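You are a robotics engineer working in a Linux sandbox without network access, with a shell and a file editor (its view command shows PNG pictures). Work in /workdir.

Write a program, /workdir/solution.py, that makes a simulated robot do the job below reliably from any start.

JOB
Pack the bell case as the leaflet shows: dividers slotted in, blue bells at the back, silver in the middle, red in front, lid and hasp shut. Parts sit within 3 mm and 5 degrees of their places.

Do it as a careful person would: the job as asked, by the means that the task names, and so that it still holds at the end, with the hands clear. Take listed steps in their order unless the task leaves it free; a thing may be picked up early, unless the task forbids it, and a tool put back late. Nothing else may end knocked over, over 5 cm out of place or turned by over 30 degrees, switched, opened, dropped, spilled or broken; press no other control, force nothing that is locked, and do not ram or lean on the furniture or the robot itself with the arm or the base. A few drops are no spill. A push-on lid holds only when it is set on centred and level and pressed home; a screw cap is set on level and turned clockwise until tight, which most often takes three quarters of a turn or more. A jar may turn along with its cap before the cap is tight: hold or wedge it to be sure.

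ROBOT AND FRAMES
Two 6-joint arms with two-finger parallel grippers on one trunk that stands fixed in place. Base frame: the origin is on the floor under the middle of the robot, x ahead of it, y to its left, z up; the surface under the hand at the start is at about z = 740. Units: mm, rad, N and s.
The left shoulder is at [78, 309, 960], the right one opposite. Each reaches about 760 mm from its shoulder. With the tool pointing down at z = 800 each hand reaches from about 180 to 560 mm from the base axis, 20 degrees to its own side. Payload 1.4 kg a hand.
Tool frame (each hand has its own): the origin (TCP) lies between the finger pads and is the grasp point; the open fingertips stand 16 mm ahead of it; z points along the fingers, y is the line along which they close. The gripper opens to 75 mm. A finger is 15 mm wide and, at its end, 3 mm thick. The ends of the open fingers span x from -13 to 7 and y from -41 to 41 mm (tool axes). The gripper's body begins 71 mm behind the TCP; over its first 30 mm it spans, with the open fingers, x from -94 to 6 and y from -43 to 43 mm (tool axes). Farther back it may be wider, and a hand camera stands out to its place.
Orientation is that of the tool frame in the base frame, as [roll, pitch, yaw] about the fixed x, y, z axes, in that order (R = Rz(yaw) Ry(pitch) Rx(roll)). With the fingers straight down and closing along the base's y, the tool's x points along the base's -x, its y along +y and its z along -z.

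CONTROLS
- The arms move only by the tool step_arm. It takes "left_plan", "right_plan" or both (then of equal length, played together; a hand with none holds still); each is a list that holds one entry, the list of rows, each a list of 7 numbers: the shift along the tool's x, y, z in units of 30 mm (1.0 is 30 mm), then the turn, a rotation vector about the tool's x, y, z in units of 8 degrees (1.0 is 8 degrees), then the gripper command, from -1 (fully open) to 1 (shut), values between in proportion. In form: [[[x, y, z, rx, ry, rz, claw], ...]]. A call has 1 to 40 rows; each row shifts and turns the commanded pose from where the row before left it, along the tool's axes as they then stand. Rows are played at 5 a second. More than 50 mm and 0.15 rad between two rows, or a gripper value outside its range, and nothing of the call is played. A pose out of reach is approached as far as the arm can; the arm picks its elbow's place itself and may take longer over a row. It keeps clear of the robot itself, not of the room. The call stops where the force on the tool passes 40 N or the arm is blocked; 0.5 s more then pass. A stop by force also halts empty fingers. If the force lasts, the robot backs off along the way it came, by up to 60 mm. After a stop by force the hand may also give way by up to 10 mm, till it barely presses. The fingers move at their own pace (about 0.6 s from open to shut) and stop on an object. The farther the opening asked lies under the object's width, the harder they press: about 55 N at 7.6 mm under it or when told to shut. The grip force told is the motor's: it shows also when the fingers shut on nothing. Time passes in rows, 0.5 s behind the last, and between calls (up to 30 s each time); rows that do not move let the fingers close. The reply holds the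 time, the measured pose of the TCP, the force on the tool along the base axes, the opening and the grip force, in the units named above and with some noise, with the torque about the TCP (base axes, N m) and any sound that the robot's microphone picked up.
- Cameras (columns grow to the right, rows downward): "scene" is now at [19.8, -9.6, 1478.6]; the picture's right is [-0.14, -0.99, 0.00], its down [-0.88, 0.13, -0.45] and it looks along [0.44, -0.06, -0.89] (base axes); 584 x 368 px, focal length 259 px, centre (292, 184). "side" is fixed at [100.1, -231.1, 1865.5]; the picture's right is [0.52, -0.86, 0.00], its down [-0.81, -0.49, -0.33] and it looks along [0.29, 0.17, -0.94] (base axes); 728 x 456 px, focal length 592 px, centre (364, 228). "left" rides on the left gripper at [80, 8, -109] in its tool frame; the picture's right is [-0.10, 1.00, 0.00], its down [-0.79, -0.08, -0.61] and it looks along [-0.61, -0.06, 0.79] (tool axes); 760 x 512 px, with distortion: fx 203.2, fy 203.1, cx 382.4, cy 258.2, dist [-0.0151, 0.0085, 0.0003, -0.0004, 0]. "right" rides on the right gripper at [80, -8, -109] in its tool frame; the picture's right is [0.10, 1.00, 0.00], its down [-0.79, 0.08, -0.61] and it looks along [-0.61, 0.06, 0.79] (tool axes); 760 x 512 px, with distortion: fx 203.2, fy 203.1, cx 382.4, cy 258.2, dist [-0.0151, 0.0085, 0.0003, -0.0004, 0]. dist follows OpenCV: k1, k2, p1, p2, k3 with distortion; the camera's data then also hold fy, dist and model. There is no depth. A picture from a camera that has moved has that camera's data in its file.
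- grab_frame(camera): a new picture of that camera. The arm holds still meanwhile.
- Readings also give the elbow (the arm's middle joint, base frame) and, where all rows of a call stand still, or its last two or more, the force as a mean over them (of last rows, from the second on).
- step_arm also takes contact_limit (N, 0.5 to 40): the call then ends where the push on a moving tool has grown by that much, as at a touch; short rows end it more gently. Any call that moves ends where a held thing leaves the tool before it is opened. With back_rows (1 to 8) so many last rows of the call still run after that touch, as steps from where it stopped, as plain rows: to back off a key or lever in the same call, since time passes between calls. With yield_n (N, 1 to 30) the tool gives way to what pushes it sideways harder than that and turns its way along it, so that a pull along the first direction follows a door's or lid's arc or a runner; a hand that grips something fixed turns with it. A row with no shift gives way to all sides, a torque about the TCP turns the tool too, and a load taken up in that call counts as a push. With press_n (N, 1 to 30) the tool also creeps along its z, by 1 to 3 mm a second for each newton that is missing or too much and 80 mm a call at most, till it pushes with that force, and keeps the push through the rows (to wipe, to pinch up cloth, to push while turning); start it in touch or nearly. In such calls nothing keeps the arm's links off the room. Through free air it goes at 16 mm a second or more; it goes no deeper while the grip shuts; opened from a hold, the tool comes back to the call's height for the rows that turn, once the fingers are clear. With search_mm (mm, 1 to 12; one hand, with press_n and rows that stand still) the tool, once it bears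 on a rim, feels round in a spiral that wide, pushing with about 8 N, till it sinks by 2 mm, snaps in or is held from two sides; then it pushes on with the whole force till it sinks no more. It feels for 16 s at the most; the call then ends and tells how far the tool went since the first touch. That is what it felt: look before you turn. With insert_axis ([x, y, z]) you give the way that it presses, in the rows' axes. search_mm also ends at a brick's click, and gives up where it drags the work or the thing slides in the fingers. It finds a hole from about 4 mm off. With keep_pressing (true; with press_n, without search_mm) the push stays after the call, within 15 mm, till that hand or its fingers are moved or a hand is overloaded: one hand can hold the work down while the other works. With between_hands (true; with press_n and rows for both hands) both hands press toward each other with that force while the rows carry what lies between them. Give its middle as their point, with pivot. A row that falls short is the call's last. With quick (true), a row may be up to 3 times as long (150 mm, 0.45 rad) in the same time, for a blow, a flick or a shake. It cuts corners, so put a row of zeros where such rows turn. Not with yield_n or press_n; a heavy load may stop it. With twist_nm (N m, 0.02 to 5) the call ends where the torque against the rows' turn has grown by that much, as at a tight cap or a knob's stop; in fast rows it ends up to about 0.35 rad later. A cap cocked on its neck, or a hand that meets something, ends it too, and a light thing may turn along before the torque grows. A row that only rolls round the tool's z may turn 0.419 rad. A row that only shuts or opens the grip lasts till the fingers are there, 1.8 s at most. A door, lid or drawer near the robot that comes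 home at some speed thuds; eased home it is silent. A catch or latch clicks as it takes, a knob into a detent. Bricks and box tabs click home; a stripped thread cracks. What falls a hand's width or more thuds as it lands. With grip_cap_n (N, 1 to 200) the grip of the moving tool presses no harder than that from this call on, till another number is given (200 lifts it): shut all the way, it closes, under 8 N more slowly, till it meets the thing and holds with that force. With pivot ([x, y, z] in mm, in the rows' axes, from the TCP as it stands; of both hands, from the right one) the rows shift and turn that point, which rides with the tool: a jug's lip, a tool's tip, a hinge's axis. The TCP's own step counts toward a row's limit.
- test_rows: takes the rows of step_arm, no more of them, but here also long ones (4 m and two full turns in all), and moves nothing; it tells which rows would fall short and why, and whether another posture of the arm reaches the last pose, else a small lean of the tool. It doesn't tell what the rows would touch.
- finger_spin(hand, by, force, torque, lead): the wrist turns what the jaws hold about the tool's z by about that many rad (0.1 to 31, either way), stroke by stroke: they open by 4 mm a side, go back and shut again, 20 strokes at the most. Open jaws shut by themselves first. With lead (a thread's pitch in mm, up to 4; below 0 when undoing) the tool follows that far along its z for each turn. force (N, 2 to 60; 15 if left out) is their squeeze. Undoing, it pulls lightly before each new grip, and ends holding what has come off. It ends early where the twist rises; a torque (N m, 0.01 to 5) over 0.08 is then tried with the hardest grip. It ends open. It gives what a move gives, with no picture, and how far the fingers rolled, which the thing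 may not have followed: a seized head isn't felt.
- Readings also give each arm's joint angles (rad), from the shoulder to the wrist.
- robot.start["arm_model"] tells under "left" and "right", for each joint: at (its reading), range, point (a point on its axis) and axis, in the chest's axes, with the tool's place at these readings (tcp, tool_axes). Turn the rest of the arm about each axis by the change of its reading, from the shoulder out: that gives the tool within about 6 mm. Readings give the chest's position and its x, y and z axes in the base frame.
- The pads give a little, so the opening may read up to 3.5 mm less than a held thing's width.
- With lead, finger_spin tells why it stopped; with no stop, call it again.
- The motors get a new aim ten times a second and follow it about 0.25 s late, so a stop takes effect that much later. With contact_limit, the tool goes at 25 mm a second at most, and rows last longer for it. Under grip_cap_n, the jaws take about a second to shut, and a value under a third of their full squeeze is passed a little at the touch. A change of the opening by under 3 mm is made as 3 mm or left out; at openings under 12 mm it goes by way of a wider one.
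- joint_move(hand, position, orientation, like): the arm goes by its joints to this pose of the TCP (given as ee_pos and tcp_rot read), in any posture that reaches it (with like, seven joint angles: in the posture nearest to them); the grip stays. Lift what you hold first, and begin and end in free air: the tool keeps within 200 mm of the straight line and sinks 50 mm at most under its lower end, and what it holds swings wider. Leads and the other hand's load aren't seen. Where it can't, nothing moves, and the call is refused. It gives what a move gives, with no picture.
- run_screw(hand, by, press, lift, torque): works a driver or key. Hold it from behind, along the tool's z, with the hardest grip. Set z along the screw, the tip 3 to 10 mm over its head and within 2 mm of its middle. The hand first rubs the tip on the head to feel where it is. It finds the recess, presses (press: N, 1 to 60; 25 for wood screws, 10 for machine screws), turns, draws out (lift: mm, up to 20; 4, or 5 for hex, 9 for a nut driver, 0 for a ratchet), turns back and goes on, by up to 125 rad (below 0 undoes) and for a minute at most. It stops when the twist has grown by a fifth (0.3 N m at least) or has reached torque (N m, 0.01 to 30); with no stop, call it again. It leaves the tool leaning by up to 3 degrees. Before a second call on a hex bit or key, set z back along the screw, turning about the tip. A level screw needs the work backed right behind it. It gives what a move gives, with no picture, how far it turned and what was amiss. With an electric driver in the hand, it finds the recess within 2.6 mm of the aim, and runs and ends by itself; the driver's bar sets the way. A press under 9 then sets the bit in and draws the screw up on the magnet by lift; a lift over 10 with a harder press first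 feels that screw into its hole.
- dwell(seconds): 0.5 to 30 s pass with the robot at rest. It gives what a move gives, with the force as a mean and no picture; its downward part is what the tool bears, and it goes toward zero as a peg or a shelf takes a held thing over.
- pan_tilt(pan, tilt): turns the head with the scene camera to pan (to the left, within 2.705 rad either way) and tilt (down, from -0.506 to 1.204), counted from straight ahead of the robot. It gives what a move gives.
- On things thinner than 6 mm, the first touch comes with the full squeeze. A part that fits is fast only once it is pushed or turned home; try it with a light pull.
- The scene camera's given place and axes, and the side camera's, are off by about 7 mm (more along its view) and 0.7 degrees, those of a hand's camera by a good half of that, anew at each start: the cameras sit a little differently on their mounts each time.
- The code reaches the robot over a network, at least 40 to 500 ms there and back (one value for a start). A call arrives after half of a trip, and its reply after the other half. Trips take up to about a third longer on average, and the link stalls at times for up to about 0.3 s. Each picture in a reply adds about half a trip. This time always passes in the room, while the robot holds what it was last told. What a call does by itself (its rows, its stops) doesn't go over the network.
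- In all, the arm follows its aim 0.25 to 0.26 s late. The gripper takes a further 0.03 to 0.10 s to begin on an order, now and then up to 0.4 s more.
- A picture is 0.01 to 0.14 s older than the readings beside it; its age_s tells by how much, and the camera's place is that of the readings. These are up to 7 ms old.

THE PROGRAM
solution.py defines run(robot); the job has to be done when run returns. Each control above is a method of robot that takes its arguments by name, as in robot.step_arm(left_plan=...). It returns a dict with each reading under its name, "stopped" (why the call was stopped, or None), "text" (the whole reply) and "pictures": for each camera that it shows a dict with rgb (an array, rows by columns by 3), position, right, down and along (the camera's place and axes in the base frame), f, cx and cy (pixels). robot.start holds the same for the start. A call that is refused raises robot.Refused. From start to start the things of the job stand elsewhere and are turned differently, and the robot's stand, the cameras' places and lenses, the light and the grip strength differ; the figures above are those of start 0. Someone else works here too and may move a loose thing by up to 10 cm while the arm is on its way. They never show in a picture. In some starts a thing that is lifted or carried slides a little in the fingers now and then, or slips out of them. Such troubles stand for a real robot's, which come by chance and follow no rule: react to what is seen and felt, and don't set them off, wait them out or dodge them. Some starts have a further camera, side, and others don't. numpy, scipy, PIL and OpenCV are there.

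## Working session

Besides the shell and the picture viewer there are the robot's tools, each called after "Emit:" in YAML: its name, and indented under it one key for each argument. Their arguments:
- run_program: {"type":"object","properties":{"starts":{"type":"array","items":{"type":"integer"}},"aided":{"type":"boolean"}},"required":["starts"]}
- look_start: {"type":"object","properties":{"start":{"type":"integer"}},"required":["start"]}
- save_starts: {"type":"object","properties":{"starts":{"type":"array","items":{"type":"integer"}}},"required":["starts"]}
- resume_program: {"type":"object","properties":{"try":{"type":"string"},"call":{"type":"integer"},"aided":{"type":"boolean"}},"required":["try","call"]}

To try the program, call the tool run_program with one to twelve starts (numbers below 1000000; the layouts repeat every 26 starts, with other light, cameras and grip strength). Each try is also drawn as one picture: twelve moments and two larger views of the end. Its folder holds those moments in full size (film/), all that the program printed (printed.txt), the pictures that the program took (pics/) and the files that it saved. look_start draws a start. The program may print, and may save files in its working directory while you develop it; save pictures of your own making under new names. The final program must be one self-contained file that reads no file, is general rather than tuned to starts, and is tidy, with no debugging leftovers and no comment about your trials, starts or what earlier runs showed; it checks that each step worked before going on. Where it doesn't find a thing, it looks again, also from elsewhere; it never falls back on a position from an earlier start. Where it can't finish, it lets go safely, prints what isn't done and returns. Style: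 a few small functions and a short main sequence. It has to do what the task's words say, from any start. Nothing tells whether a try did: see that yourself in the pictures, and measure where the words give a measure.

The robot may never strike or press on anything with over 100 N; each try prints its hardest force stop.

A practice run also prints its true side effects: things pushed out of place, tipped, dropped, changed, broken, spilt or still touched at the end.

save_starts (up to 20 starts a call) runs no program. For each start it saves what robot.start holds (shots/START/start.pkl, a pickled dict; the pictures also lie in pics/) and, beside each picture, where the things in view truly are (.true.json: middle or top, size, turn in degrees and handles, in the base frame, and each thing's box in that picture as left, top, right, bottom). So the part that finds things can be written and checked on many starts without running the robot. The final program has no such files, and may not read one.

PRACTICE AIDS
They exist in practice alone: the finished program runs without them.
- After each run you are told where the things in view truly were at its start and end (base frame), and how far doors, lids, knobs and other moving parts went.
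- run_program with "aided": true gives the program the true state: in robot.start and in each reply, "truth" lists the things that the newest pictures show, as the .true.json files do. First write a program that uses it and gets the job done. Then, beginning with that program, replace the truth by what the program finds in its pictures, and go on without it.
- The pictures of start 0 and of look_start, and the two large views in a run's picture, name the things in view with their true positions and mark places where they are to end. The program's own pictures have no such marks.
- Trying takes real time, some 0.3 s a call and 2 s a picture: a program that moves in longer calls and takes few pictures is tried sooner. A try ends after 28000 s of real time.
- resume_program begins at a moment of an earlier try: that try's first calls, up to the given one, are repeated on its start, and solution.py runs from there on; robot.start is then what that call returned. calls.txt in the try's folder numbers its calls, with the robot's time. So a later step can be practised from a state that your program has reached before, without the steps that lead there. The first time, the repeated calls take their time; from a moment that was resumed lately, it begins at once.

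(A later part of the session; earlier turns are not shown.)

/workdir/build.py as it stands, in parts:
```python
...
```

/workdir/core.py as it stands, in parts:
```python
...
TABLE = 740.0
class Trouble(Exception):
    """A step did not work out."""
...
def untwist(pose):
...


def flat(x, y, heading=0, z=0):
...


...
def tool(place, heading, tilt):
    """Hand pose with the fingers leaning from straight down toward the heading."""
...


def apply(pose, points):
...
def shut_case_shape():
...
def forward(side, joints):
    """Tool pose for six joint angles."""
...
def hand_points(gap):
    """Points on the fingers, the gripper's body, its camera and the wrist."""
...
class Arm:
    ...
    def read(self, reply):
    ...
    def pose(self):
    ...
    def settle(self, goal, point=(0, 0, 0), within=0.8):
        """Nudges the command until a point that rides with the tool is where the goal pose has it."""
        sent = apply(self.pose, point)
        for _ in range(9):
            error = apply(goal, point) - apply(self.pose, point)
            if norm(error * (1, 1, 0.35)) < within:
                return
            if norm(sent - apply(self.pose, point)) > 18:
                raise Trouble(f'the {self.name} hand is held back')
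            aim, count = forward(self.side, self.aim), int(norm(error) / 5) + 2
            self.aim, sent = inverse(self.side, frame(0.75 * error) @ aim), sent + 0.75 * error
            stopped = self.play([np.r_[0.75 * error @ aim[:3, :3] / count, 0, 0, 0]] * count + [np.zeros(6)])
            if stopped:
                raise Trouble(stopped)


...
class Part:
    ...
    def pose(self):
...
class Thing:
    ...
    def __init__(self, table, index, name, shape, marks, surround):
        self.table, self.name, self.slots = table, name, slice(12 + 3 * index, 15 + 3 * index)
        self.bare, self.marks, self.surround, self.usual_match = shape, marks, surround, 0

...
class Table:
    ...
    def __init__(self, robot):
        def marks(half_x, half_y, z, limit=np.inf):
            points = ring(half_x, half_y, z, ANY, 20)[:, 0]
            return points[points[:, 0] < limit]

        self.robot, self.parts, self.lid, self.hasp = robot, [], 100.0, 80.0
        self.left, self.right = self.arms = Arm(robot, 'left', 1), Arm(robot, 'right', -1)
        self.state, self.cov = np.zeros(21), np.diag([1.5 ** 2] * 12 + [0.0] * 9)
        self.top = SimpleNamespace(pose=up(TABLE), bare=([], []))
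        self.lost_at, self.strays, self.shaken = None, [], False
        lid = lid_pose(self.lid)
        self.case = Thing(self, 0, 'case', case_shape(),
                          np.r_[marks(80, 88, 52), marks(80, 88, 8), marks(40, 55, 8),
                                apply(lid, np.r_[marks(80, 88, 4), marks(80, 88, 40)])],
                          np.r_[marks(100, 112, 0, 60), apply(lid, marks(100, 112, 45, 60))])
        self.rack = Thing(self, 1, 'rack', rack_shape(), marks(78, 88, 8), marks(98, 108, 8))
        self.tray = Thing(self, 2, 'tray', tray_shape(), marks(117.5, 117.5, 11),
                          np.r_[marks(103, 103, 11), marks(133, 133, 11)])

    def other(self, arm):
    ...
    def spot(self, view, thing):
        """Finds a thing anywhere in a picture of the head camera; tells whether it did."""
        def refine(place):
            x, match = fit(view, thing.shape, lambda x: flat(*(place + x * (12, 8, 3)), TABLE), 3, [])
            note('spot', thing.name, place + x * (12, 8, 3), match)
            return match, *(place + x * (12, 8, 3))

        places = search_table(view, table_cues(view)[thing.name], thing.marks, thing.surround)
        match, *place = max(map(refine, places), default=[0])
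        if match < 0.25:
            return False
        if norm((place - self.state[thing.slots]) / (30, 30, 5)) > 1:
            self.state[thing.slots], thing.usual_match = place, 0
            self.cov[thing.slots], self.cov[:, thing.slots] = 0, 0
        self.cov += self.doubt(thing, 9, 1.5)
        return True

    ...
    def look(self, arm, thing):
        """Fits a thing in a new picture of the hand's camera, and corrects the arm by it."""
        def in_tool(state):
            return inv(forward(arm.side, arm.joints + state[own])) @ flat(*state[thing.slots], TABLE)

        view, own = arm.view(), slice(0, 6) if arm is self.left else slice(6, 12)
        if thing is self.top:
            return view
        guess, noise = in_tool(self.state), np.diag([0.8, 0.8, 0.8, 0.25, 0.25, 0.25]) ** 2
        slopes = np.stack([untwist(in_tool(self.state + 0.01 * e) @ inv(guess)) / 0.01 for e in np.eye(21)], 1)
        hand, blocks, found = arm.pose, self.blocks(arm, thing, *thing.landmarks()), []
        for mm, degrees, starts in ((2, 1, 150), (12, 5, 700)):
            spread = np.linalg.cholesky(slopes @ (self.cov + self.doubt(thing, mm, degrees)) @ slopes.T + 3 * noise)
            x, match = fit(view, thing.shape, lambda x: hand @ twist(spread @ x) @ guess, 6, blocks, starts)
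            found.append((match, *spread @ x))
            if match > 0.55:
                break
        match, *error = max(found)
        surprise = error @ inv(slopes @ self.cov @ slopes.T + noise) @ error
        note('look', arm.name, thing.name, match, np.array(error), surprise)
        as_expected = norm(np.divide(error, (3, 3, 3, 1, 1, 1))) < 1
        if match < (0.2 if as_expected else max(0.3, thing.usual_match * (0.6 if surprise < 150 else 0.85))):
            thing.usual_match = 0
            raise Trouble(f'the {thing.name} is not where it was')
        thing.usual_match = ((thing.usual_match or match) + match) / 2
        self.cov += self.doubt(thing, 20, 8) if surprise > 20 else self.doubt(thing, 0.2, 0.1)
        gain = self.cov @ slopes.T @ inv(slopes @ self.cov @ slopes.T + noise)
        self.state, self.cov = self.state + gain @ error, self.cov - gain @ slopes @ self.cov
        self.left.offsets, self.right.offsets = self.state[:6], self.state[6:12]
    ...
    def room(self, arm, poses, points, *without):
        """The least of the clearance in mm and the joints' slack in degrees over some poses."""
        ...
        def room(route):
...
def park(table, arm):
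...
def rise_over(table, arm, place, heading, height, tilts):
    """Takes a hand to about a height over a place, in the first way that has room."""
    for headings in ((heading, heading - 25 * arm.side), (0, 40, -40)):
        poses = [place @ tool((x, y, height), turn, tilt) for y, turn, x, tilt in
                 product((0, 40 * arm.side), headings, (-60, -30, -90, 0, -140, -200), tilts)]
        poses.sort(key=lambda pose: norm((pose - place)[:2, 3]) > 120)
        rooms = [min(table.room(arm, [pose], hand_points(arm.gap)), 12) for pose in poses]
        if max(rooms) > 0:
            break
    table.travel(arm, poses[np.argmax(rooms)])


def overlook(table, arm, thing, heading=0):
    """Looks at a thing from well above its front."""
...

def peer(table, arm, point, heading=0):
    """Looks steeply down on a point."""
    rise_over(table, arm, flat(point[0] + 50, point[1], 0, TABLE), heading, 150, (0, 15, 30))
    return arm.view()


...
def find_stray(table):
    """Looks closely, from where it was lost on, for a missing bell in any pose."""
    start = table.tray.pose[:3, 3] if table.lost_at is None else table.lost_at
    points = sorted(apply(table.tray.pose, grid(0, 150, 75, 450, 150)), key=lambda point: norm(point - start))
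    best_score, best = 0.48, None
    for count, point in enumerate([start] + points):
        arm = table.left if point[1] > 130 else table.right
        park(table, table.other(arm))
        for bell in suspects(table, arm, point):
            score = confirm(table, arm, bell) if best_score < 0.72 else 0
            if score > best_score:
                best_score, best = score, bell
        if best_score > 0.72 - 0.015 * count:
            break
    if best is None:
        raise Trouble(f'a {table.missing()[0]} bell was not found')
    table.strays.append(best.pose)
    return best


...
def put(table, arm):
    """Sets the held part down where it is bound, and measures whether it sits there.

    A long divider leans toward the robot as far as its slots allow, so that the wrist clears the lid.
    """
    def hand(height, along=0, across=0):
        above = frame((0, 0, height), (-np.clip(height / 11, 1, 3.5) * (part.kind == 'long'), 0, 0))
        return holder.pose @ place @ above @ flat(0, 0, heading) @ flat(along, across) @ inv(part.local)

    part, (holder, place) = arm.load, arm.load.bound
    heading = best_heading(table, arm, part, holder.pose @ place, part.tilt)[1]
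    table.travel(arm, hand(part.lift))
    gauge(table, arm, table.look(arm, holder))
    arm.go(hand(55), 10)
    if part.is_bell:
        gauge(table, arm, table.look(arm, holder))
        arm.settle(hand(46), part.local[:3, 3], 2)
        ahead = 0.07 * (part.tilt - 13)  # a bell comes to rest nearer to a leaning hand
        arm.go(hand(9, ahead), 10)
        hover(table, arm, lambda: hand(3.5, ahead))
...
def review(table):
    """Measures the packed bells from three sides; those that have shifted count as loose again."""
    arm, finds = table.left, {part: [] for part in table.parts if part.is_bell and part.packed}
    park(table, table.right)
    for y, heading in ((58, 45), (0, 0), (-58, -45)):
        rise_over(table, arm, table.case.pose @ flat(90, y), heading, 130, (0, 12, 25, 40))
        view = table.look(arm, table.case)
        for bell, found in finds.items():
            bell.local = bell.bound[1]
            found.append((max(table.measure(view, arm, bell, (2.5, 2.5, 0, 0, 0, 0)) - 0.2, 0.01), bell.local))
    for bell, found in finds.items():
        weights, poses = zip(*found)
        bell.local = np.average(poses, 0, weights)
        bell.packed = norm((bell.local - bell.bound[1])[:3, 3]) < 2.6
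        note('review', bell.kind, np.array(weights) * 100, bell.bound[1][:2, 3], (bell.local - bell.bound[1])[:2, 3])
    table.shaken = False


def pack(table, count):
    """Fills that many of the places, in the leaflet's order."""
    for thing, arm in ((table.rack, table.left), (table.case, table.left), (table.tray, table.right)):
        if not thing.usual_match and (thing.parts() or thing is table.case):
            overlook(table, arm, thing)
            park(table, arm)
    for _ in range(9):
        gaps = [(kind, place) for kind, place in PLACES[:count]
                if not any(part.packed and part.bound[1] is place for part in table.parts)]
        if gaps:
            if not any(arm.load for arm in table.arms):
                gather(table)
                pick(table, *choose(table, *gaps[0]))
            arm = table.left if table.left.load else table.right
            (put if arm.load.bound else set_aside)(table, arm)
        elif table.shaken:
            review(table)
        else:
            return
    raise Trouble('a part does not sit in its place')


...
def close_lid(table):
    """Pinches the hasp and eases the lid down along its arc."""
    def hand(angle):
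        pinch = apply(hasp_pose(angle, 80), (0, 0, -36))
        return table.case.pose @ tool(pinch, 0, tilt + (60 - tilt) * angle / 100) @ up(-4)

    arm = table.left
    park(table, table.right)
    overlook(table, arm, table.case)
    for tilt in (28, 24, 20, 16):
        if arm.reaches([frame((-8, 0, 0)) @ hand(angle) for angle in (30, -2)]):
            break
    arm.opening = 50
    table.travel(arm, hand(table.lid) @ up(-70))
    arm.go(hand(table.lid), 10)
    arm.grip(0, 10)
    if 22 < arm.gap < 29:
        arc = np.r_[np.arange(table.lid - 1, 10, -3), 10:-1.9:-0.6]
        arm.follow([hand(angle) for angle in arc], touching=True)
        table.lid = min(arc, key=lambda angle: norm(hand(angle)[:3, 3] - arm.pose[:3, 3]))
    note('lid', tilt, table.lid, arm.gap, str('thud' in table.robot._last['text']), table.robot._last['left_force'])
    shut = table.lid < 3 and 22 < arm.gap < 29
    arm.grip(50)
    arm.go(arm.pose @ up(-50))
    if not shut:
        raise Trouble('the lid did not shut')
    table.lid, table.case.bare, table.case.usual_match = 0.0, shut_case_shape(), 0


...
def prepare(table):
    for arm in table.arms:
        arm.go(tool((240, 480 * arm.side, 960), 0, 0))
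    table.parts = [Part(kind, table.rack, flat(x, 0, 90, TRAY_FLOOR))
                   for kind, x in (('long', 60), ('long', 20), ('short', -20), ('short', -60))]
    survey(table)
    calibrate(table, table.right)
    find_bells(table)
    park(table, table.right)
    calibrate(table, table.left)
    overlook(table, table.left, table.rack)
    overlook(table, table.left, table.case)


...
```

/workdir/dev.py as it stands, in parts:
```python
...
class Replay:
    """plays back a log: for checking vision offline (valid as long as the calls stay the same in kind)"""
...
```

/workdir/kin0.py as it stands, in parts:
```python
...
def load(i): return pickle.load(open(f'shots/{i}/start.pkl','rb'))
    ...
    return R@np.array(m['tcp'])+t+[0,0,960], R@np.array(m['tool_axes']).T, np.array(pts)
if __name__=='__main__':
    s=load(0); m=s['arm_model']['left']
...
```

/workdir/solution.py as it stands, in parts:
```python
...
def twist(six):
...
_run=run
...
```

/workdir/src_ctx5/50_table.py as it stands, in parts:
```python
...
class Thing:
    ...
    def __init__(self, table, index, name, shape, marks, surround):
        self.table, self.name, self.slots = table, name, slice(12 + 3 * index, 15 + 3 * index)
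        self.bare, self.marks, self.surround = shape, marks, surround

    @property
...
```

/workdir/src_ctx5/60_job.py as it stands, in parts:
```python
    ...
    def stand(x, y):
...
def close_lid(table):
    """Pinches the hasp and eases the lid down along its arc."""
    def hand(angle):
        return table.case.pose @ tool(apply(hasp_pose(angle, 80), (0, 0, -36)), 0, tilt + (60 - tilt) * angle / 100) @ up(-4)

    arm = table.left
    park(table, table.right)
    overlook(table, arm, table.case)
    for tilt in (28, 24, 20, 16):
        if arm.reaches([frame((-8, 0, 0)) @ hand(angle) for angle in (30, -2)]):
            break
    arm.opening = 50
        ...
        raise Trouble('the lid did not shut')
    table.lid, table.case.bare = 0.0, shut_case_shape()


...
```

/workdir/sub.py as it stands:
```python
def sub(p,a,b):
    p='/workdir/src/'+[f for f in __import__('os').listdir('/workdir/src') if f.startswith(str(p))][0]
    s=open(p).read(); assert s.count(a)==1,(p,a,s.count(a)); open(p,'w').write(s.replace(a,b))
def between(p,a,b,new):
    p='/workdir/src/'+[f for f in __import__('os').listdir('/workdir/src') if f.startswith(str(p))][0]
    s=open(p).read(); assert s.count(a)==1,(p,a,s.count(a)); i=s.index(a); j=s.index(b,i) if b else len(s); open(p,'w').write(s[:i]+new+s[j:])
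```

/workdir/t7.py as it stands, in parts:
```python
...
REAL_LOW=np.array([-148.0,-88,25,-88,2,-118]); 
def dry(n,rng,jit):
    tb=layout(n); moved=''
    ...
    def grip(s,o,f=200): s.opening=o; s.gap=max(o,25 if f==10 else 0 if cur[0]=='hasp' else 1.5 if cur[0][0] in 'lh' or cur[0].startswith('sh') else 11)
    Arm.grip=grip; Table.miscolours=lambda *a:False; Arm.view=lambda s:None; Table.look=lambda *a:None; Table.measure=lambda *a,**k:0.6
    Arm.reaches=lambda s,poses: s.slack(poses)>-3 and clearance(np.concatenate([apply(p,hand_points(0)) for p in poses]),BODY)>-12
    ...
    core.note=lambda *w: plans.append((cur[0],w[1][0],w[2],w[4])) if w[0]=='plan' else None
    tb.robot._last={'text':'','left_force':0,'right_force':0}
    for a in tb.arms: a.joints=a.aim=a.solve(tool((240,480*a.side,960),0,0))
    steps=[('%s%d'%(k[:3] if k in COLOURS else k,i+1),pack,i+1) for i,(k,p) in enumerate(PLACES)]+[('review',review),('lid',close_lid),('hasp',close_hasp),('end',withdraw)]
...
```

View /workdir/v/a.png

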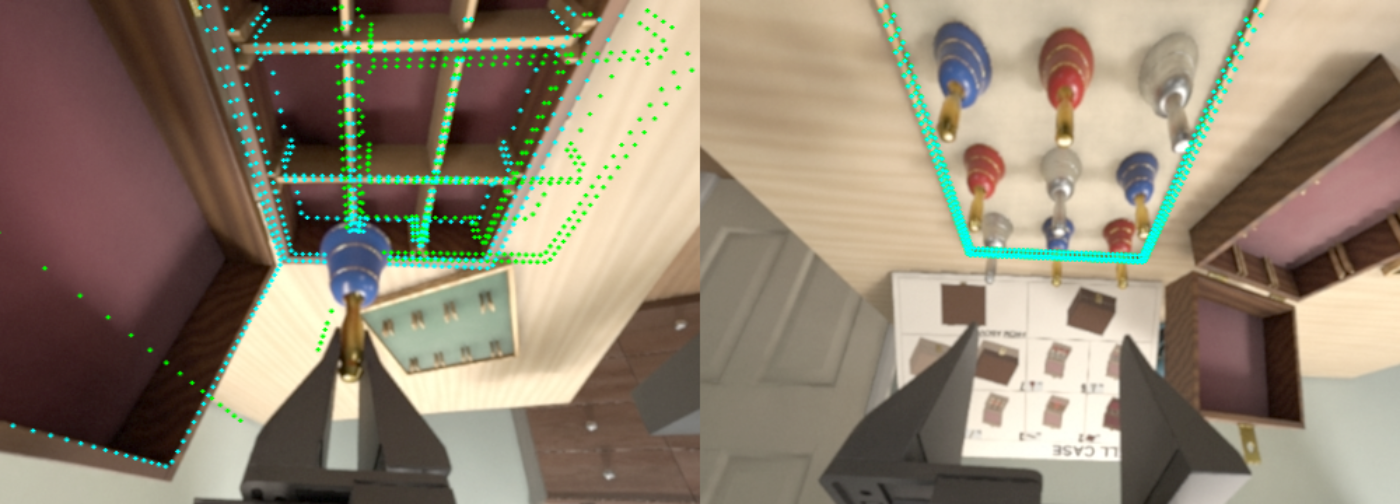

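```bash
cd /workdir && cat > t25.py <<'E'
"""collects every look and spot of a logged run: t25.py rundir... -> looks_<run>.pkl"""
import sys,dev,pickle,io,contextlib,importlib.util,numpy as np
for d in sys.argv[1:]:
    sp=importlib.util.spec_from_file_location('sol',d+'/solution.py'); S=importlib.util.module_from_spec(sp); sp.loader.exec_module(S)
    R=dev.Replay(d); R._last={'text':'','left_force':0,'right_force':0}; out=[]
    def note(*w):
        L=sys._getframe(1).f_locals
        if w[0]=='look':
            a=L['arm']; out.append(dict(n=R.n,arm=a.name,thing=w[2],match=w[3],joints=a.joints.copy(),meas=S.twist(np.array(w[4]))@L['guess'],guess=L['guess'],load=a.load and a.load.kind,
                state=L['self'].state.copy(),cov=L['self'].cov.copy(),fix=a.fix.copy(),caller=sys._getframe(2).f_code.co_name))
        if w[0]=='spot': out.append(dict(n=R.n,spot=w[1],place=w[2],match=w[3]))
        if w[0]=='TROUBLE': out.append(dict(n=R.n,trouble=str(w[1])))
    S.note=note
    try:
        with contextlib.redirect_stdout(io.StringIO()): S._run(R)
    except IndexError: print('ran out',R.n)
    pickle.dump(out,open('looks_%s.pkl'%d.split('/')[-1],'wb')); print(d,len(out),R.n,len(R.L),flush=True)
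E
export OMP_NUM_THREADS=1 OPENBLAS_NUM_THREADS=1; (python3 t25.py runs/049_start{72,73,74,75,76,77} > /tmp/a.txt 2>&1 & python3 t25.py runs/049_start{83,78,79,80,81,82} > /tmp/b.txt 2>&1; wait); cat /tmp/a.txt /tmp/b.txt
```

```text
runs/049_start72 123 246 247
runs/049_start73 109 518 519
runs/049_start74 127 563 564
runs/049_start75 116 518 519
runs/049_start76 96 421 422
runs/049_start77 98 475 476
runs/049_start83 120 615 616
runs/049_start78 136 617 618
runs/049_start79 135 588 589
runs/049_start80 103 445 446
runs/049_start81 108 525 526
runs/049_start82 138 643 644
```

```bash
cd /workdir && cat runs/049_start*/notes.txt | grep -A1 " check " | grep -v '^--' | paste - - | awk '{print $3,$4,$8,$9,$10}' | python3 -c "
import sys,numpy as np,collections
D=collections.defaultdict(list)
for l in sys.stdin:
    a,k,lo,hi,n=l.split(); D[k].append((float(lo),float(hi),int(n)))
for k,v in D.items():
    v=np.array(v); m=np.maximum(v[:,1],-v[:,0]); print(k,len(v),'low',v[:,0].min(),v[:,0].max(),'high',v[:,1].min(),v[:,1].max(),'n',v[:,2].min(),np.sort(m)[[0,1,2,-3,-2,-1]])
"
```

```text
blue 36 low 0.34 0.75 high 0.98 1.32 n 78.0 [0.98 1.   1.02 1.25 1.27 1.32]
silver 34 low -0.09 0.11 high 0.08 0.18 n 106.0 [0.08 0.09 0.1  0.18 0.18 0.18]
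red 33 low -0.99 -0.76 high -0.63 -0.38 n 108.0 [0.76 0.76 0.76 0.91 0.94 0.99]
```

```bash
cd /workdir && cat > t26.py <<'E'
import pickle,glob,sys,numpy as np
from core import *
np.set_printoptions(precision=1,suppress=True,linewidth=200)
for f in sorted(glob.glob('looks_049*.pkl')):
    L=[l for l in pickle.load(open(f,'rb')) if 'meas' in l]; last=None; s=''
    for l in L:
        k=l['arm'][0].upper()+l['thing'][0]
        e=norm((inv(l['meas'])-inv(l['guess']))[:3,3])
        if k!=last: s+=' %s%.0f'%(k,e)
        last=k
    print(f[-6:-4],s); print('     offs',L[-1]['state'][:12])
E
python3 t26.py
```

```text
72  Rt12 Lr8 Lc6 Lr5 Lc4 Lr2 Lc2 Lr2 Lc1 Lr1 Lc1 Rt3 Rc40 Lc2 Rc38 Lc1 Rc35 Lc1 Rc40 Lc1 Rc38 Lc1 Rc36
     offs [ 0.2  0.6  0.   1.5 -1.7  1.7 -1.3 -1.4 -0.1 -4.   0.   1.2]
73  Rt9 Lr8 Lc7 Lr1 Lc1 Lr1 Lc1 Lr1 Lc1 Lr1 Lc1 Lt5 Lc1 Rt7 Rc8 Rt1 Rc1 Rt1 Rc2 Rt4 Rc1 Rt7 Rc1 Rt2 Rc2 Rt2 Rc2 Rt6 Rc0 Lc3 Rc4
     offs [-0.7 -0.1 -0.  -0.8  0.6 -2.9  0.8  0.8 -1.  -1.1  1.7  2.1]
74  Rt7 Lr11 Lc9 Lr3 Lc3 Lr2 Lc1 Lr2 Lc1 Lr1 Lc1 Rt2 Rc21 Rt5 Rc1 Rt5 Rc1 Rt8 Rc1 Rt4 Rc2 Rt4 Rc0 Rt2 Rc2 Rt4 Rc3 Rt3 Rc1 Lc27
     offs [-0.3  0.5 -0.6 -1.2  0.9 -1.3  0.6  0.3  0.5  3.5  2.8 -0.2]
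75  Rt20 Lr18 Lc13 Lr2 Lc1 Lr1 Lc1 Lr1 Lc1 Lr1 Lc0 Rt7 Rc11 Rt6 Rc2 Lt6 Lc1 Rt6 Rc2 Rt1 Rc1 Rt4 Rc1 Rt2 Rc3 Rt4 Rc1 Rt5 Rc1 Lc1
     offs [ 1.8  0.1 -0.2 -1.4  0.2 -2.6 -1.4  0.9 -0.5  2.7  0.8 -5.8]
76  Rt17 Lr22 Lc4 Lr2 Lc3 Lr1 Lc1 Lr1 Lc2 Lr2 Lc2 Lt23 Lc1 Lt5 Lc1 Rt17 Rc8 Lt5 Lc1 Rt5 Rc2 Rt6 Rc2 Lt5 Lc2 Rt8 Rc2 Rt7 Rc1 Lc2
     offs [-2.5  0.3  0.2  2.8 -1.7 -0.7  1.5  1.  -0.6  0.5  2.  -0.6]
77  Rt20 Lr14 Lc13 Lr5 Lc2 Lr2 Lc2 Lr2 Lc1 Lr5 Lc0 Lt12 Lc2 Rt7 Rc2 Rt3 Rc2 Rt2 Rc2 Rt2 Rc1 Rt3 Rc1 Rt1 Rc2 Rt2 Rc1 Rt3 Rc1 Lc2
     offs [ 0.9  0.1 -0.1 -0.6 -0.7  2.9 -1.   0.5  0.1  2.7  1.  -2.7]
78  Rt9 Lr7 Lc7 Lr3 Lc2 Lr2 Lc1 Lr1 Lc2 Lr2 Lc1 Lt10 Lc2 Rt10 Rc9 Rt5 Lt6 Lc1 Rt5 Rc4 Rt6 Rc2 Rt9 Rc2 Rt4 Rc2 Rt3 Rc1 Rt1 Rc2 Lc6
     offs [-1.4  0.1 -0.2 -0.7 -2.1  1.7 -1.1  1.6 -1.6  0.6 -1.8  0.8]
79  Rt11 Lr10 Lc13 Lr3 Lc3 Lr1 Lc1 Lr1 Lc1 Lr3 Lc1 Lt16 Lc1 Lt3 Lc1 Rt9 Rc14 Lt5 Lc0 Rt8 Rc2 Rt6 Rc1 Lc2 Rt2 Rc3 Rt4 Rc4 Rt3 Rc3 Rt2 Rc1 Lc1
     offs [-1.4 -0.1  0.2  0.6  1.3  0.7  1.7  1.3 -1.6 -1.7  1.4 -3.5]
80  Rt12 Lr9 Lc13 Lr2 Lc2 Lr1 Lc1 Lr2 Lc2 Lr1 Lc1 Rt2 Rc13 Rt1 Rc1 Rt4 Rc1 Rt3 Rc2 Rt4 Rc2 Rt2 Rc1 Rt4 Rc1 Rt4 Rc2 Rt4 Rc1 Lc2
     offs [ 0.9  0.5 -1.1 -2.  -0.4  0.1 -1.5  0.4 -0.4  1.   0.3  0.6]
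81  Rt5 Lr20 Lc10 Lr1 Lc1 Lr1 Lc1 Lr1 Lc1 Lr1 Lc1 Lt4 Lc2 Lt2 Lc1 Rt6 Rc4 Lt1 Lc1 Rt3 Rc3 Rt2 Rc1 Rt2 Rc2 Rt1 Rc1 Rt3 Rc3 Lc3
     offs [-1.2  0.1 -0.1  0.5 -2.8  0.2  0.1  0.4 -0.   0.3  0.6 -1. ]
82  Rt16 Lr14 Lc5 Lr2 Lc3 Lr1 Lc1 Lr2 Lc1 Lr3 Lc1 Lt8 Lc1 Lt2 Lc1 Rt6 Lt3 Rt4 Lc2 Lt6 Lc1 Lt5 Lc1 Rt4 Lt3 Lc2 Lt4 Lc1 Lt4 Lc2 Rt2 Rc4 Lc3
     offs [ 0.3 -0.  -0.2 -2.   0.1 -3.3 -0.8  0.7 -0.7 -0.1 -0.4 -3.1]
83  Rt12 Lr22 Lc13 Lr3 Lc4 Lr2 Lc2 Lr2 Lc2 Lr2 Lc1 Lt30 Lc1 Lt3 Lc1 Lt1 Lc1 Lt5 Lc1 Rt27 Rc24 Rt6 Rc1 Rt3 Rc4 Rt4 Rc2 Rt4 Rc2 Lc23
     offs [-0.2  0.   0.7  4.4  0.7 -3.9  1.   0.9 -0.9 -0.3  1.8 -0.3]
```

```bash
cd /workdir && cat > t27.py <<'E'
import pickle,glob,sys,numpy as np
from core import *
np.set_printoptions(precision=1,suppress=True,linewidth=200)
D={f[-6:-4]:[l for l in pickle.load(open(f,'rb')) if 'meas' in l] for f in sorted(glob.glob('looks_049*.pkl'))}
SL={'case':slice(12,15),'rack':slice(15,18),'tray':slice(18,21)}
def doubt(sl,mm,deg):
    e=np.zeros(21); e[sl]=mm**2,mm**2,deg**2; return np.diag(e)
def sim(L,prior=1.5,nz=(0.8,0.25),walk=0,rule='old',head=(9,1.5),first=1.0,wt=(0.2,0.1),show=False):
    x=L[0]['state'].copy(); P=np.diag([prior**2]*12+[head[0]**2,head[0]**2,head[1]**2]*3); seen=set(); last=None; out=[]; fix={}
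    for l in L:
        side=1 if l['arm']=='left' else -1; own=slice(0,6) if side>0 else slice(6,12); sl=SL[l['thing']]
        f=lambda s: inv(forward(side,l['joints']+s[own]))@flat(*s[sl],TABLE)
        g=f(x); N=np.diag([nz[0]]*3+[nz[1]]*3)**2
        H=np.stack([untwist(f(x+0.01*e)@inv(g))/0.01 for e in np.eye(21)],1)
        err=untwist(l['meas']@inv(g)); sur=err@inv(H@P@H.T+N)@err
        k=l['arm'][0].upper()+l['thing'][0]; e=norm((inv(l['meas'])-inv(g))[:3,3])
        if k!=last: out.append((k,e,sur,k in seen))
        last=k; A=np.zeros(21); A[own]=1; A=np.diag(A)
        P=P+A*walk**2
        if rule=='old': P=P+(doubt(sl,20,8) if sur>20 else doubt(sl,*wt))
        if rule=='first': P=P+(A*first**2 if k not in seen else doubt(sl,20,8) if sur>20 else doubt(sl,*wt))
        if rule=='both': P=P+(doubt(sl,20,8)*0.1+A*first**2 if sur>20 else doubt(sl,*wt))
        seen.add(k)
        K=P@H.T@inv(H@P@H.T+N); x=x+K@err; P=P-K@H@P
    if show: print(' '.join('%s%.0f(%.0f)'%o[:3] for o in out))
    return out
def rep(**k):
    O=[o for n,L in D.items() if n!='72' for o in sim(L,**k)]
    a=np.array([o[1] for o in O if o[3]]); s=np.array([o[2] for o in O if o[3]]); b=np.array([o[1:3] for o in O if not o[3] and o[0] in('Lt','Rc')])
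    print(k,'later: rms %.2f'%np.sqrt((a**2).mean()),np.sort(a)[-5:],'sur>20: %d'%(s>20).sum(),'| first cross rms %.1f'%np.sqrt((b[:,0]**2).mean()),np.sort(b[:,0])[-4:],np.sort(b[:,1])[-3:],flush=True)
if __name__=='__main__':
    rep(); rep(rule='first'); rep(rule='both')
    rep(prior=2,nz=(1.5,0.5)); rep(prior=2,nz=(1.5,0.5),rule='first'); rep(prior=2,nz=(2,0.8)); rep(prior=2,walk=0.1); rep(prior=2,nz=(1.5,0.5),walk=0.1);rep(prior=2,nz=(1.5,0.5),walk=0.2); rep(prior=2,nz=(3,0.5),walk=0.1)
E
OMP_NUM_THREADS=1 python3 t27.py
```

```text
{} later: rms 4.12 [ 9.5 16.9 23.  26.9 27.5] sur>20: 62 | first cross rms 13.8 [20.7 22.6 23.7 30.5] [37.8 56.1 66.2]
{'rule': 'first'} later: rms 3.39 [ 8.9  9.8 10.7 13.3 14.9] sur>20: 57 | first cross rms 12.4 [16.1 20.1 21.9 30.2] [43.1 50.1 64.5]
{'rule': 'both'} later: rms 3.78 [ 9.5 10.5 11.6 11.9 17.5] sur>20: 56 | first cross rms 13.3 [16.1 20.7 22.6 32.2] [36.6 49.2 51.7]
{'prior': 2, 'nz': (1.5, 0.5)} later: rms 3.13 [ 7.8  8.4  8.5  9.1 27.6] sur>20: 3 | first cross rms 12.1 [16.5 19.7 20.6 28.9] [19.8 20.2 20.4]
{'prior': 2, 'nz': (1.5, 0.5), 'rule': 'first'} later: rms 3.13 [ 9.3  9.4  9.8 13.4 13.5] sur>20: 0 | first cross rms 11.9 [16.5 19.3 20.1 28.1] [17.6 19.9 21.8]
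{'prior': 2, 'nz': (2, 0.8)} later: rms 2.65 [6.5 7.7 8.1 8.7 9.2] sur>20: 0 | first cross rms 11.8 [16.2 19.  20.  28. ] [13.5 14.5 15.4]
{'prior': 2, 'walk': 0.1} later: rms 3.91 [ 8.7  9.8 16.8 23.7 23.8] sur>20: 45 | first cross rms 12.9 [17.  20.  22.  29.3] [34.9 37.8 42.5]
{'prior': 2, 'nz': (1.5, 0.5), 'walk': 0.1} later: rms 3.29 [ 7.1  8.5  8.9  9.4 26.1] sur>20: 0 | first cross rms 12.8 [17.2 19.9 21.4 30.6] [20.  20.3 21.5]
{'prior': 2, 'nz': (1.5, 0.5), 'walk': 0.2} later: rms 3.54 [ 7.7  8.5  9.   9.6 26.4] sur>20: 0 | first cross rms 13.0 [17.7 19.5 21.7 31.1] [18.8 19.  21.6]
{'prior': 2, 'nz': (3, 0.5), 'walk': 0.1} later: rms 2.97 [7.6 7.8 8.4 8.6 9. ] sur>20: 0 | first cross rms 12.4 [15.8 20.2 20.6 29.4] [10.  13.9 17. ]
```

```bash
cd /workdir && python3 - <<'E'
s=open('t27.py').read()
s=s.replace("if k!=last: out.append((k,e,sur,k in seen))","""hand=fix.get(side,np.eye(4))@forward(side,l['joints']+x[own]); ef=norm((flat(*x[sl],TABLE)@inv(l['meas'])-hand)[:3,3]); ALL.append((sur,norm(err/(4,4,4,1.5,1.5,1.5)),k in seen))
        if k!=last: out.append((k,e,sur,k in seen,ef))""")
s=s.replace("P=P-K@H@P\n","P=P-K@H@P\n        fix[side]=flat(*x[sl],TABLE)@inv(l['meas'])@inv(forward(side,l['joints']+x[own]))\n")
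s=s.replace("def rep(**k):\n","ALL=[]\ndef rep(**k):\n    ALL.clear()\n")
s=s.replace("np.sort(b[:,1])[-3:],flush","'| with fix rms %.2f'%np.sqrt(np.mean([o[4]**2 for o in O if o[3]])),np.sort([o[4] for o in O if o[3]])[-4:],'| all',np.percentile([a[:2] for a in ALL if a[2]],(50,95,99,100),0).T.ravel(),flush")
s=s[:s.index("if __name__")]+"""
rep()
for nz in ((2,0.8),(2,0.5),(3,0.8),(2,1.2),(3,1.2)): rep(prior=2,nz=nz)
rep(prior=2,nz=(2,0.8),wt=(0.5,0.15)); rep(prior=2.5,nz=(2,0.8));rep(prior=1.5,nz=(2,0.8))
"""
open('t28.py','w').write(s)
E
OMP_NUM_THREADS=1 python3 t28.py
```

```text
{} later: rms 4.12 [ 9.5 16.9 23.  26.9 27.5] sur>20: 62 | first cross rms 13.8 [20.7 22.6 23.7 30.5] | with fix rms 4.68 [16.8 23.6 25.9 26.8] | all [ 3.6 24.2 41.1 82.7  0.4  1.2  2.   6.9]
{'prior': 2, 'nz': (2, 0.8)} later: rms 2.65 [6.5 7.7 8.1 8.7 9.2] sur>20: 0 | first cross rms 11.8 [16.2 19.  20.  28. ] | with fix rms 3.96 [8.7 8.7 8.8 8.9] | all [ 0.6  3.6  6.4 11.9  0.4  1.1  1.4  2.6]
{'prior': 2, 'nz': (2, 0.5)} later: rms 2.65 [6.7 7.3 8.  8.6 8.8] sur>20: 0 | first cross rms 12.1 [16.2 19.8 20.5 28.8] | with fix rms 3.92 [8.7 8.8 8.9 9. ] | all [ 0.8  5.   8.5 16.4  0.4  1.1  1.4  2.5]
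{'prior': 2, 'nz': (3, 0.8)} later: rms 2.75 [7.4 7.8 8.2 8.3 9.5] sur>20: 0 | first cross rms 11.9 [15.6 19.1 19.6 27.7] | with fix rms 4.11 [8.8 9.4 9.5 9.6] | all [0.4 2.2 3.8 6.8 0.4 1.1 1.5 2.6]
{'prior': 2, 'nz': (2, 1.2)} later: rms 2.66 [ 6.7  8.1  8.2  8.6 10.1] sur>20: 0 | first cross rms 11.5 [15.9 18.  19.3 26.9] | with fix rms 4.05 [ 8.7  9.   9.8 10.7] | all [ 0.5  3.1  5.8 11.5  0.4  1.1  1.5  2.7]
{'prior': 2, 'nz': (3, 1.2)} later: rms 2.77 [ 7.7  7.8  8.2  8.7 10.3] sur>20: 0 | first cross rms 11.6 [15.4 18.1 19.  26.7] | with fix rms 4.20 [ 9.2  9.5  9.7 11.2] | all [0.3 1.7 3.1 6.5 0.4 1.1 1.6 2.7]
{'prior': 2, 'nz': (2, 0.8), 'wt': (0.5, 0.15)} later: rms 2.66 [6.5 7.8 8.  8.7 9.2] sur>20: 0 | first cross rms 11.9 [15.9 19.6 19.9 28. ] | with fix rms 3.90 [8.6 8.6 8.7 8.8] | all [ 0.5  3.3  6.3 11.9  0.4  1.1  1.4  2.6]
{'prior': 2.5, 'nz': (2, 0.8)} later: rms 2.67 [6.6 7.7 9.  9.2 9.6] sur>20: 0 | first cross rms 11.7 [16.7 18.7 18.8 26.8] | with fix rms 3.96 [8.9 9.  9.  9.3] | all [ 0.6  3.6  6.4 11.8  0.4  1.1  1.4  2.8]
{'prior': 1.5, 'nz': (2, 0.8)} later: rms 2.63 [6.5 7.  7.9 8.2 8.9] sur>20: 0 | first cross rms 12.0 [15.5 19.  21.1 28.9] | with fix rms 3.98 [8.8 8.8 8.8 9. ] | all [ 0.6  3.6  6.7 12.3  0.4  1.1  1.4  2.6]
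```

```bash
cd /workdir && for f in runs/049*/notes.txt runs/040*/notes.txt; do echo -n "$(dirname $f | cut -c6-) first tray $(grep -m1 'look right tray' $f | awk '{print $5}') min tray $(grep 'look .* tray' $f | awk '{print $5}' | sort -n | head -2 | tr '\n' ' ') min case $(sed '/ lid /q' $f | grep 'look .* case' | awk '{print $5}' | sort -n | head -1) shut: "; sed -n '/ lid /,$p' $f | grep -E "look|push " | awk '/push /{printf "%s ", $4} /look/{printf "%s ", $5}'; echo; done
```

```text
049_start72 first tray 0.46 min tray 0.38 0.46  min case 0.30 shut: 
049_start73 first tray 0.60 min tray 0.42 0.48  min case 0.65 shut: right 0.74 0.52 
049_start74 first tray 0.67 min tray 0.44 0.50  min case 0.66 shut: left 0.80 0.75 
049_start75 first tray 0.56 min tray 0.37 0.42  min case 0.61 shut: left 0.74 0.64 0.62 
049_start76 first tray 0.53 min tray 0.37 0.39  min case 0.54 shut: left 0.62 0.64 
049_start77 first tray 0.57 min tray 0.47 0.47  min case 0.64 shut: left 0.78 0.66 
049_start78 first tray 0.43 min tray 0.30 0.31  min case 0.54 shut: left 0.75 0.62 
049_start79 first tray 0.50 min tray 0.42 0.42  min case 0.59 shut: left 0.77 0.66 0.76 
049_start80 first tray 0.48 min tray 0.35 0.39  min case 0.54 shut: left 0.64 0.75 
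049_start81 first tray 0.59 min tray 0.47 0.48  min case 0.60 shut: left 0.75 0.73 
049_start82 first tray 0.59 min tray 0.43 0.44  min case 0.62 shut: left 0.75 0.72 0.71 
049_start83 first tray 0.59 min tray 0.42 0.45  min case 0.61 shut: left 0.74 0.66 
040_start28 first tray 0.60 min tray 0.43 0.46  min case 0.63 shut: left 0.63 0.60 
040_start29 first tray 0.60 min tray 0.36 0.38  min case 0.44 shut: left 0.52 0.48 0.48 
040_start30 first tray 0.56 min tray 0.37 0.41  min case 0.61 shut: left 0.68 0.72 
040_start31 first tray 0.55 min tray 0.42 0.45  min case 0.59 shut: left 0.78 0.70 
040_start32 first tray 0.63 min tray 0.49 0.50  min case 0.61 shut: left 0.60 0.55 0.56 
040_start33 first tray 0.56 min tray 0.42 0.43  min case 0.61 shut: left 0.71 0.68 
040_start34 first tray 0.53 min tray 0.39 0.41  min case 0.62 shut: left 0.63 0.56 
040_start38 first tray 0.60 min tray 0.40 0.40  min case 0.61 shut: left 0.80 0.62 
040_start50 first tray 0.62 min tray 0.46 0.46  min case 0.55 shut: left 0.56 0.56 
040_start53 first tray 0.56 min tray 0.38 0.40  min case 0.57 shut: left 0.59 0.60 0.58 
```

```bash
cd /workdir && python3 - <<'E'
from sub import *
sub(50,"self.bare, self.marks, self.surround, self.usual_match = shape, marks, surround, 0",
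"self.bare, self.marks, self.surround = shape, marks, surround\n        self.usual_match = Counter()  # for each arm that has seen the thing where it now stands")
sub(50,"np.diag([1.5 ** 2] * 12 + [0.0] * 9)","np.diag([2.0 ** 2] * 12 + [0.0] * 9)")
sub(50,"""            self.state[thing.slots], thing.usual_match = place, 0
            self.cov[thing.slots], self.cov[:, thing.slots] = 0, 0
""","""            self.state[thing.slots], self.cov[thing.slots], self.cov[:, thing.slots] = place, 0, 0
            thing.usual_match.clear()
""")
sub(50,"np.diag([0.8, 0.8, 0.8, 0.25, 0.25, 0.25]) ** 2","np.diag([2, 2, 2, 0.8, 0.8, 0.8]) ** 2")
sub(50,"@ slopes.T + 3 * noise)","@ slopes.T + noise)")
between(50,"        as_expected = norm(","        gain = ","""        as_expected, usual = norm(np.divide(error, (4, 4, 4, 1.5, 1.5, 1.5))) < 1, thing.usual_match[arm]
        if match < (0.2 if as_expected else max(0.3, usual * (0.85 if surprise > 20 else 0.6))):
            thing.usual_match.clear()
            raise Trouble(f'the {thing.name} is not where it was')
        thing.usual_match[arm] = ((usual or match) + match) / 2
        self.cov += self.doubt(thing, 20, 8) if surprise > 20 else self.doubt(thing, 0.5, 0.15)
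""")
sub(60,'''def peer(table, arm, point, heading=0):''','''def acquaint(table, arm, *things):
    """Before a hand goes close to things, it overlooks those that it has not seen where they now stand."""
    for thing in things:
        if thing is not table.top and not thing.usual_match[arm]:
            overlook(table, arm, thing)


def peer(table, arm, point, heading=0):''')
sub(60,'''    for headings in ((heading, heading - 25 * arm.side), (0, 40, -40)):
        poses = [place @ tool((x, y, height), turn, tilt) for y, turn, x, tilt in
                 product((0, 40 * arm.side), headings, (-60, -30, -90, 0, -140, -200), tilts)]
''','''    for asides, headings in (((0, 40), (heading, heading - 25 * arm.side)), ((0, 60, 120), (0, 50, -50))):
        poses = [place @ tool((x, y * arm.side, height), turn, tilt)
                 for y, turn, x, tilt in product(asides, headings, (-60, -30, -90, 0, -140, -200), tilts)]
''')
sub(60,'''    park(table, table.other(arm))
    arm.opening = part.opening
''','''    park(table, table.other(arm))
    acquaint(table, arm, table.case, holder)
    arm.opening = part.opening
''')
sub(60,'''    part, (holder, place) = arm.load, arm.load.bound
''','''    part, (holder, place) = arm.load, arm.load.bound
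    acquaint(table, arm, table.case, holder)
''')
between(60,"    for thing, arm in ((table.rack, table.left), (table.case","    for _ in range(9):\n        gaps","")
sub(60,'''    overlook(table, table.left, table.rack)
    overlook(table, table.left, table.case)
''','''    acquaint(table, table.left, table.rack, table.case)
''')
sub(60,"table.lid, table.case.bare, table.case.usual_match = 0.0, shut_case_shape(), 0","table.lid, table.case.bare = 0.0, shut_case_shape()")
sub(60,'''    park(table, table.other(arm))
    arm.opening = 0
''','''    park(table, table.other(arm))
    acquaint(table, arm, table.case)
    arm.opening = 0
''')
sub(60,'''    park(table, table.right)
    for y, heading in ((58, 45)''','''    park(table, table.right)
    acquaint(table, arm, table.case)
    for y, heading in ((58, 45)''')
s=open('t7.py').read().replace("Table.look=lambda *a:None;","Table.look=lambda s,a,t: t.usual_match.update({a:1});").replace("    for a in tb.arms: a.joints","    tb.tray.usual_match[tb.right]=1\n    for a in tb.arms: a.joints")
s=s.replace("    tb.robot._last=","    core.rise_over=rise\n    tb.robot._last=").replace("def dry(","RISE=core.rise_over\ndef rise(tb,arm,place,*a):\n    RISE(tb,arm,place,*a); r=tb.room(arm,[arm.pose],hand_points(arm.gap)); q=apply(inv(place),arm.pose[:3,3])\n    if r<8 or abs(q[1])>45 or q[0]<-100: print('   rise',arm.name,place[:2,3],a[1],'room %.0f'%r,q,np.degrees(np.arctan2(*(inv(place)@arm.pose)[1::-1,0]*-1)).round())\ndef dry(")
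open('t7.py','w').write(s)
E
python3 build.py; export OMP_NUM_THREADS=1; (timeout 560 python3 t7.py 0 0 0 2 4 6 8 10 12 14 16 18 20 22 24 > /tmp/a.txt 2>&1 &  timeout 560 python3 t7.py 0 0 1 3 5 7 9 11 13 15 17 19 21 23 25 > /tmp/b.txt 2>&1; wait); cat /tmp/a.txt /tmp/b.txt | cut -c1-150
```

```text
0  | blu7[j26 c-1 b18 e52] r40:2 r40:2 lid[j43 c99 b-4 e80]
2  | lid[j31 c99 b-4 e56]
4  | long1[j17 c2 b63 e50] l5:4 blu7[j17 c3 b22 e58] r24:-23 l40:-1 r24:-23 l40:8
   rise left [ 435. -240.] 220 room 13 [-140.   40.  220.] -25.0
6  | long1[j17 c3 b56 e54] l15:4
   rise left [ 443. -221.] 220 room 20 [-140.   40.  220.] -25.0
8  | long1[j17 c3 b56 e46] l15:3
10  | 
12  | blu7[j17 c2 b17 e51] r24:-23 l40:-20 r24:-23 l40:3
14  | long1[j17 c0 b54 e55] l35:1 lid[j36 c99 b-4 e61]
16  | 
18  | 
20  | long1[j17 c2 b48 e47] l5:3 lid[j41 c99 b-4 e66]
22  | lid[j31 c99 b-4 e56]
   rise right [400. 191.] 170 room 6 [  0. -40. 170.] 25.0
24  | long1[j18 c1 b46 e91] l5:3 lid[j21 c99 b-4 e108] hasp[j3 c5 b-5 e150]
1  | long1[j17 c2 b43 e96] l5:4 lid[j26 c99 b-4 e107] hasp[j18 c-2 b9 e142]
3  | long1[j17 c2 b54 e78] l15:3 lid[j29 c99 b-4 e90]
5  | 
7  | long1[j17 c2 b46 e92] l15:3 lid[j33 c99 b-4 e103]
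9  | long1[j17 c2 b54 e80] l5:4 lid[j32 c99 b-4 e94]
   rise left [ 392. -238.] 220 room 17 [-140.   40.  220.] -25.0
11  | long1[j17 c1 b54 e53] l5:2
   rise left [ 435. -241.] 220 room 19 [-200.   40.  220.] -25.0
13  | 
15  | lid[j40 c99 b-4 e95]
17  | long1[j17 c2 b54 e65] l5:3
19  | long1[j17 c0 b55 e62] l5:2
21  | lid[j29 c99 b-4 e108] hasp[j17 c-2 b-13 e65]
23  | lid[j42 c99 b-4 e92]
25  | lid[j46 c99 b-4 e78]
```

```bash
cd /workdir
python3 build.py dev; rm -rf runs/048*/log.pkl
```

```text
(no output)
```

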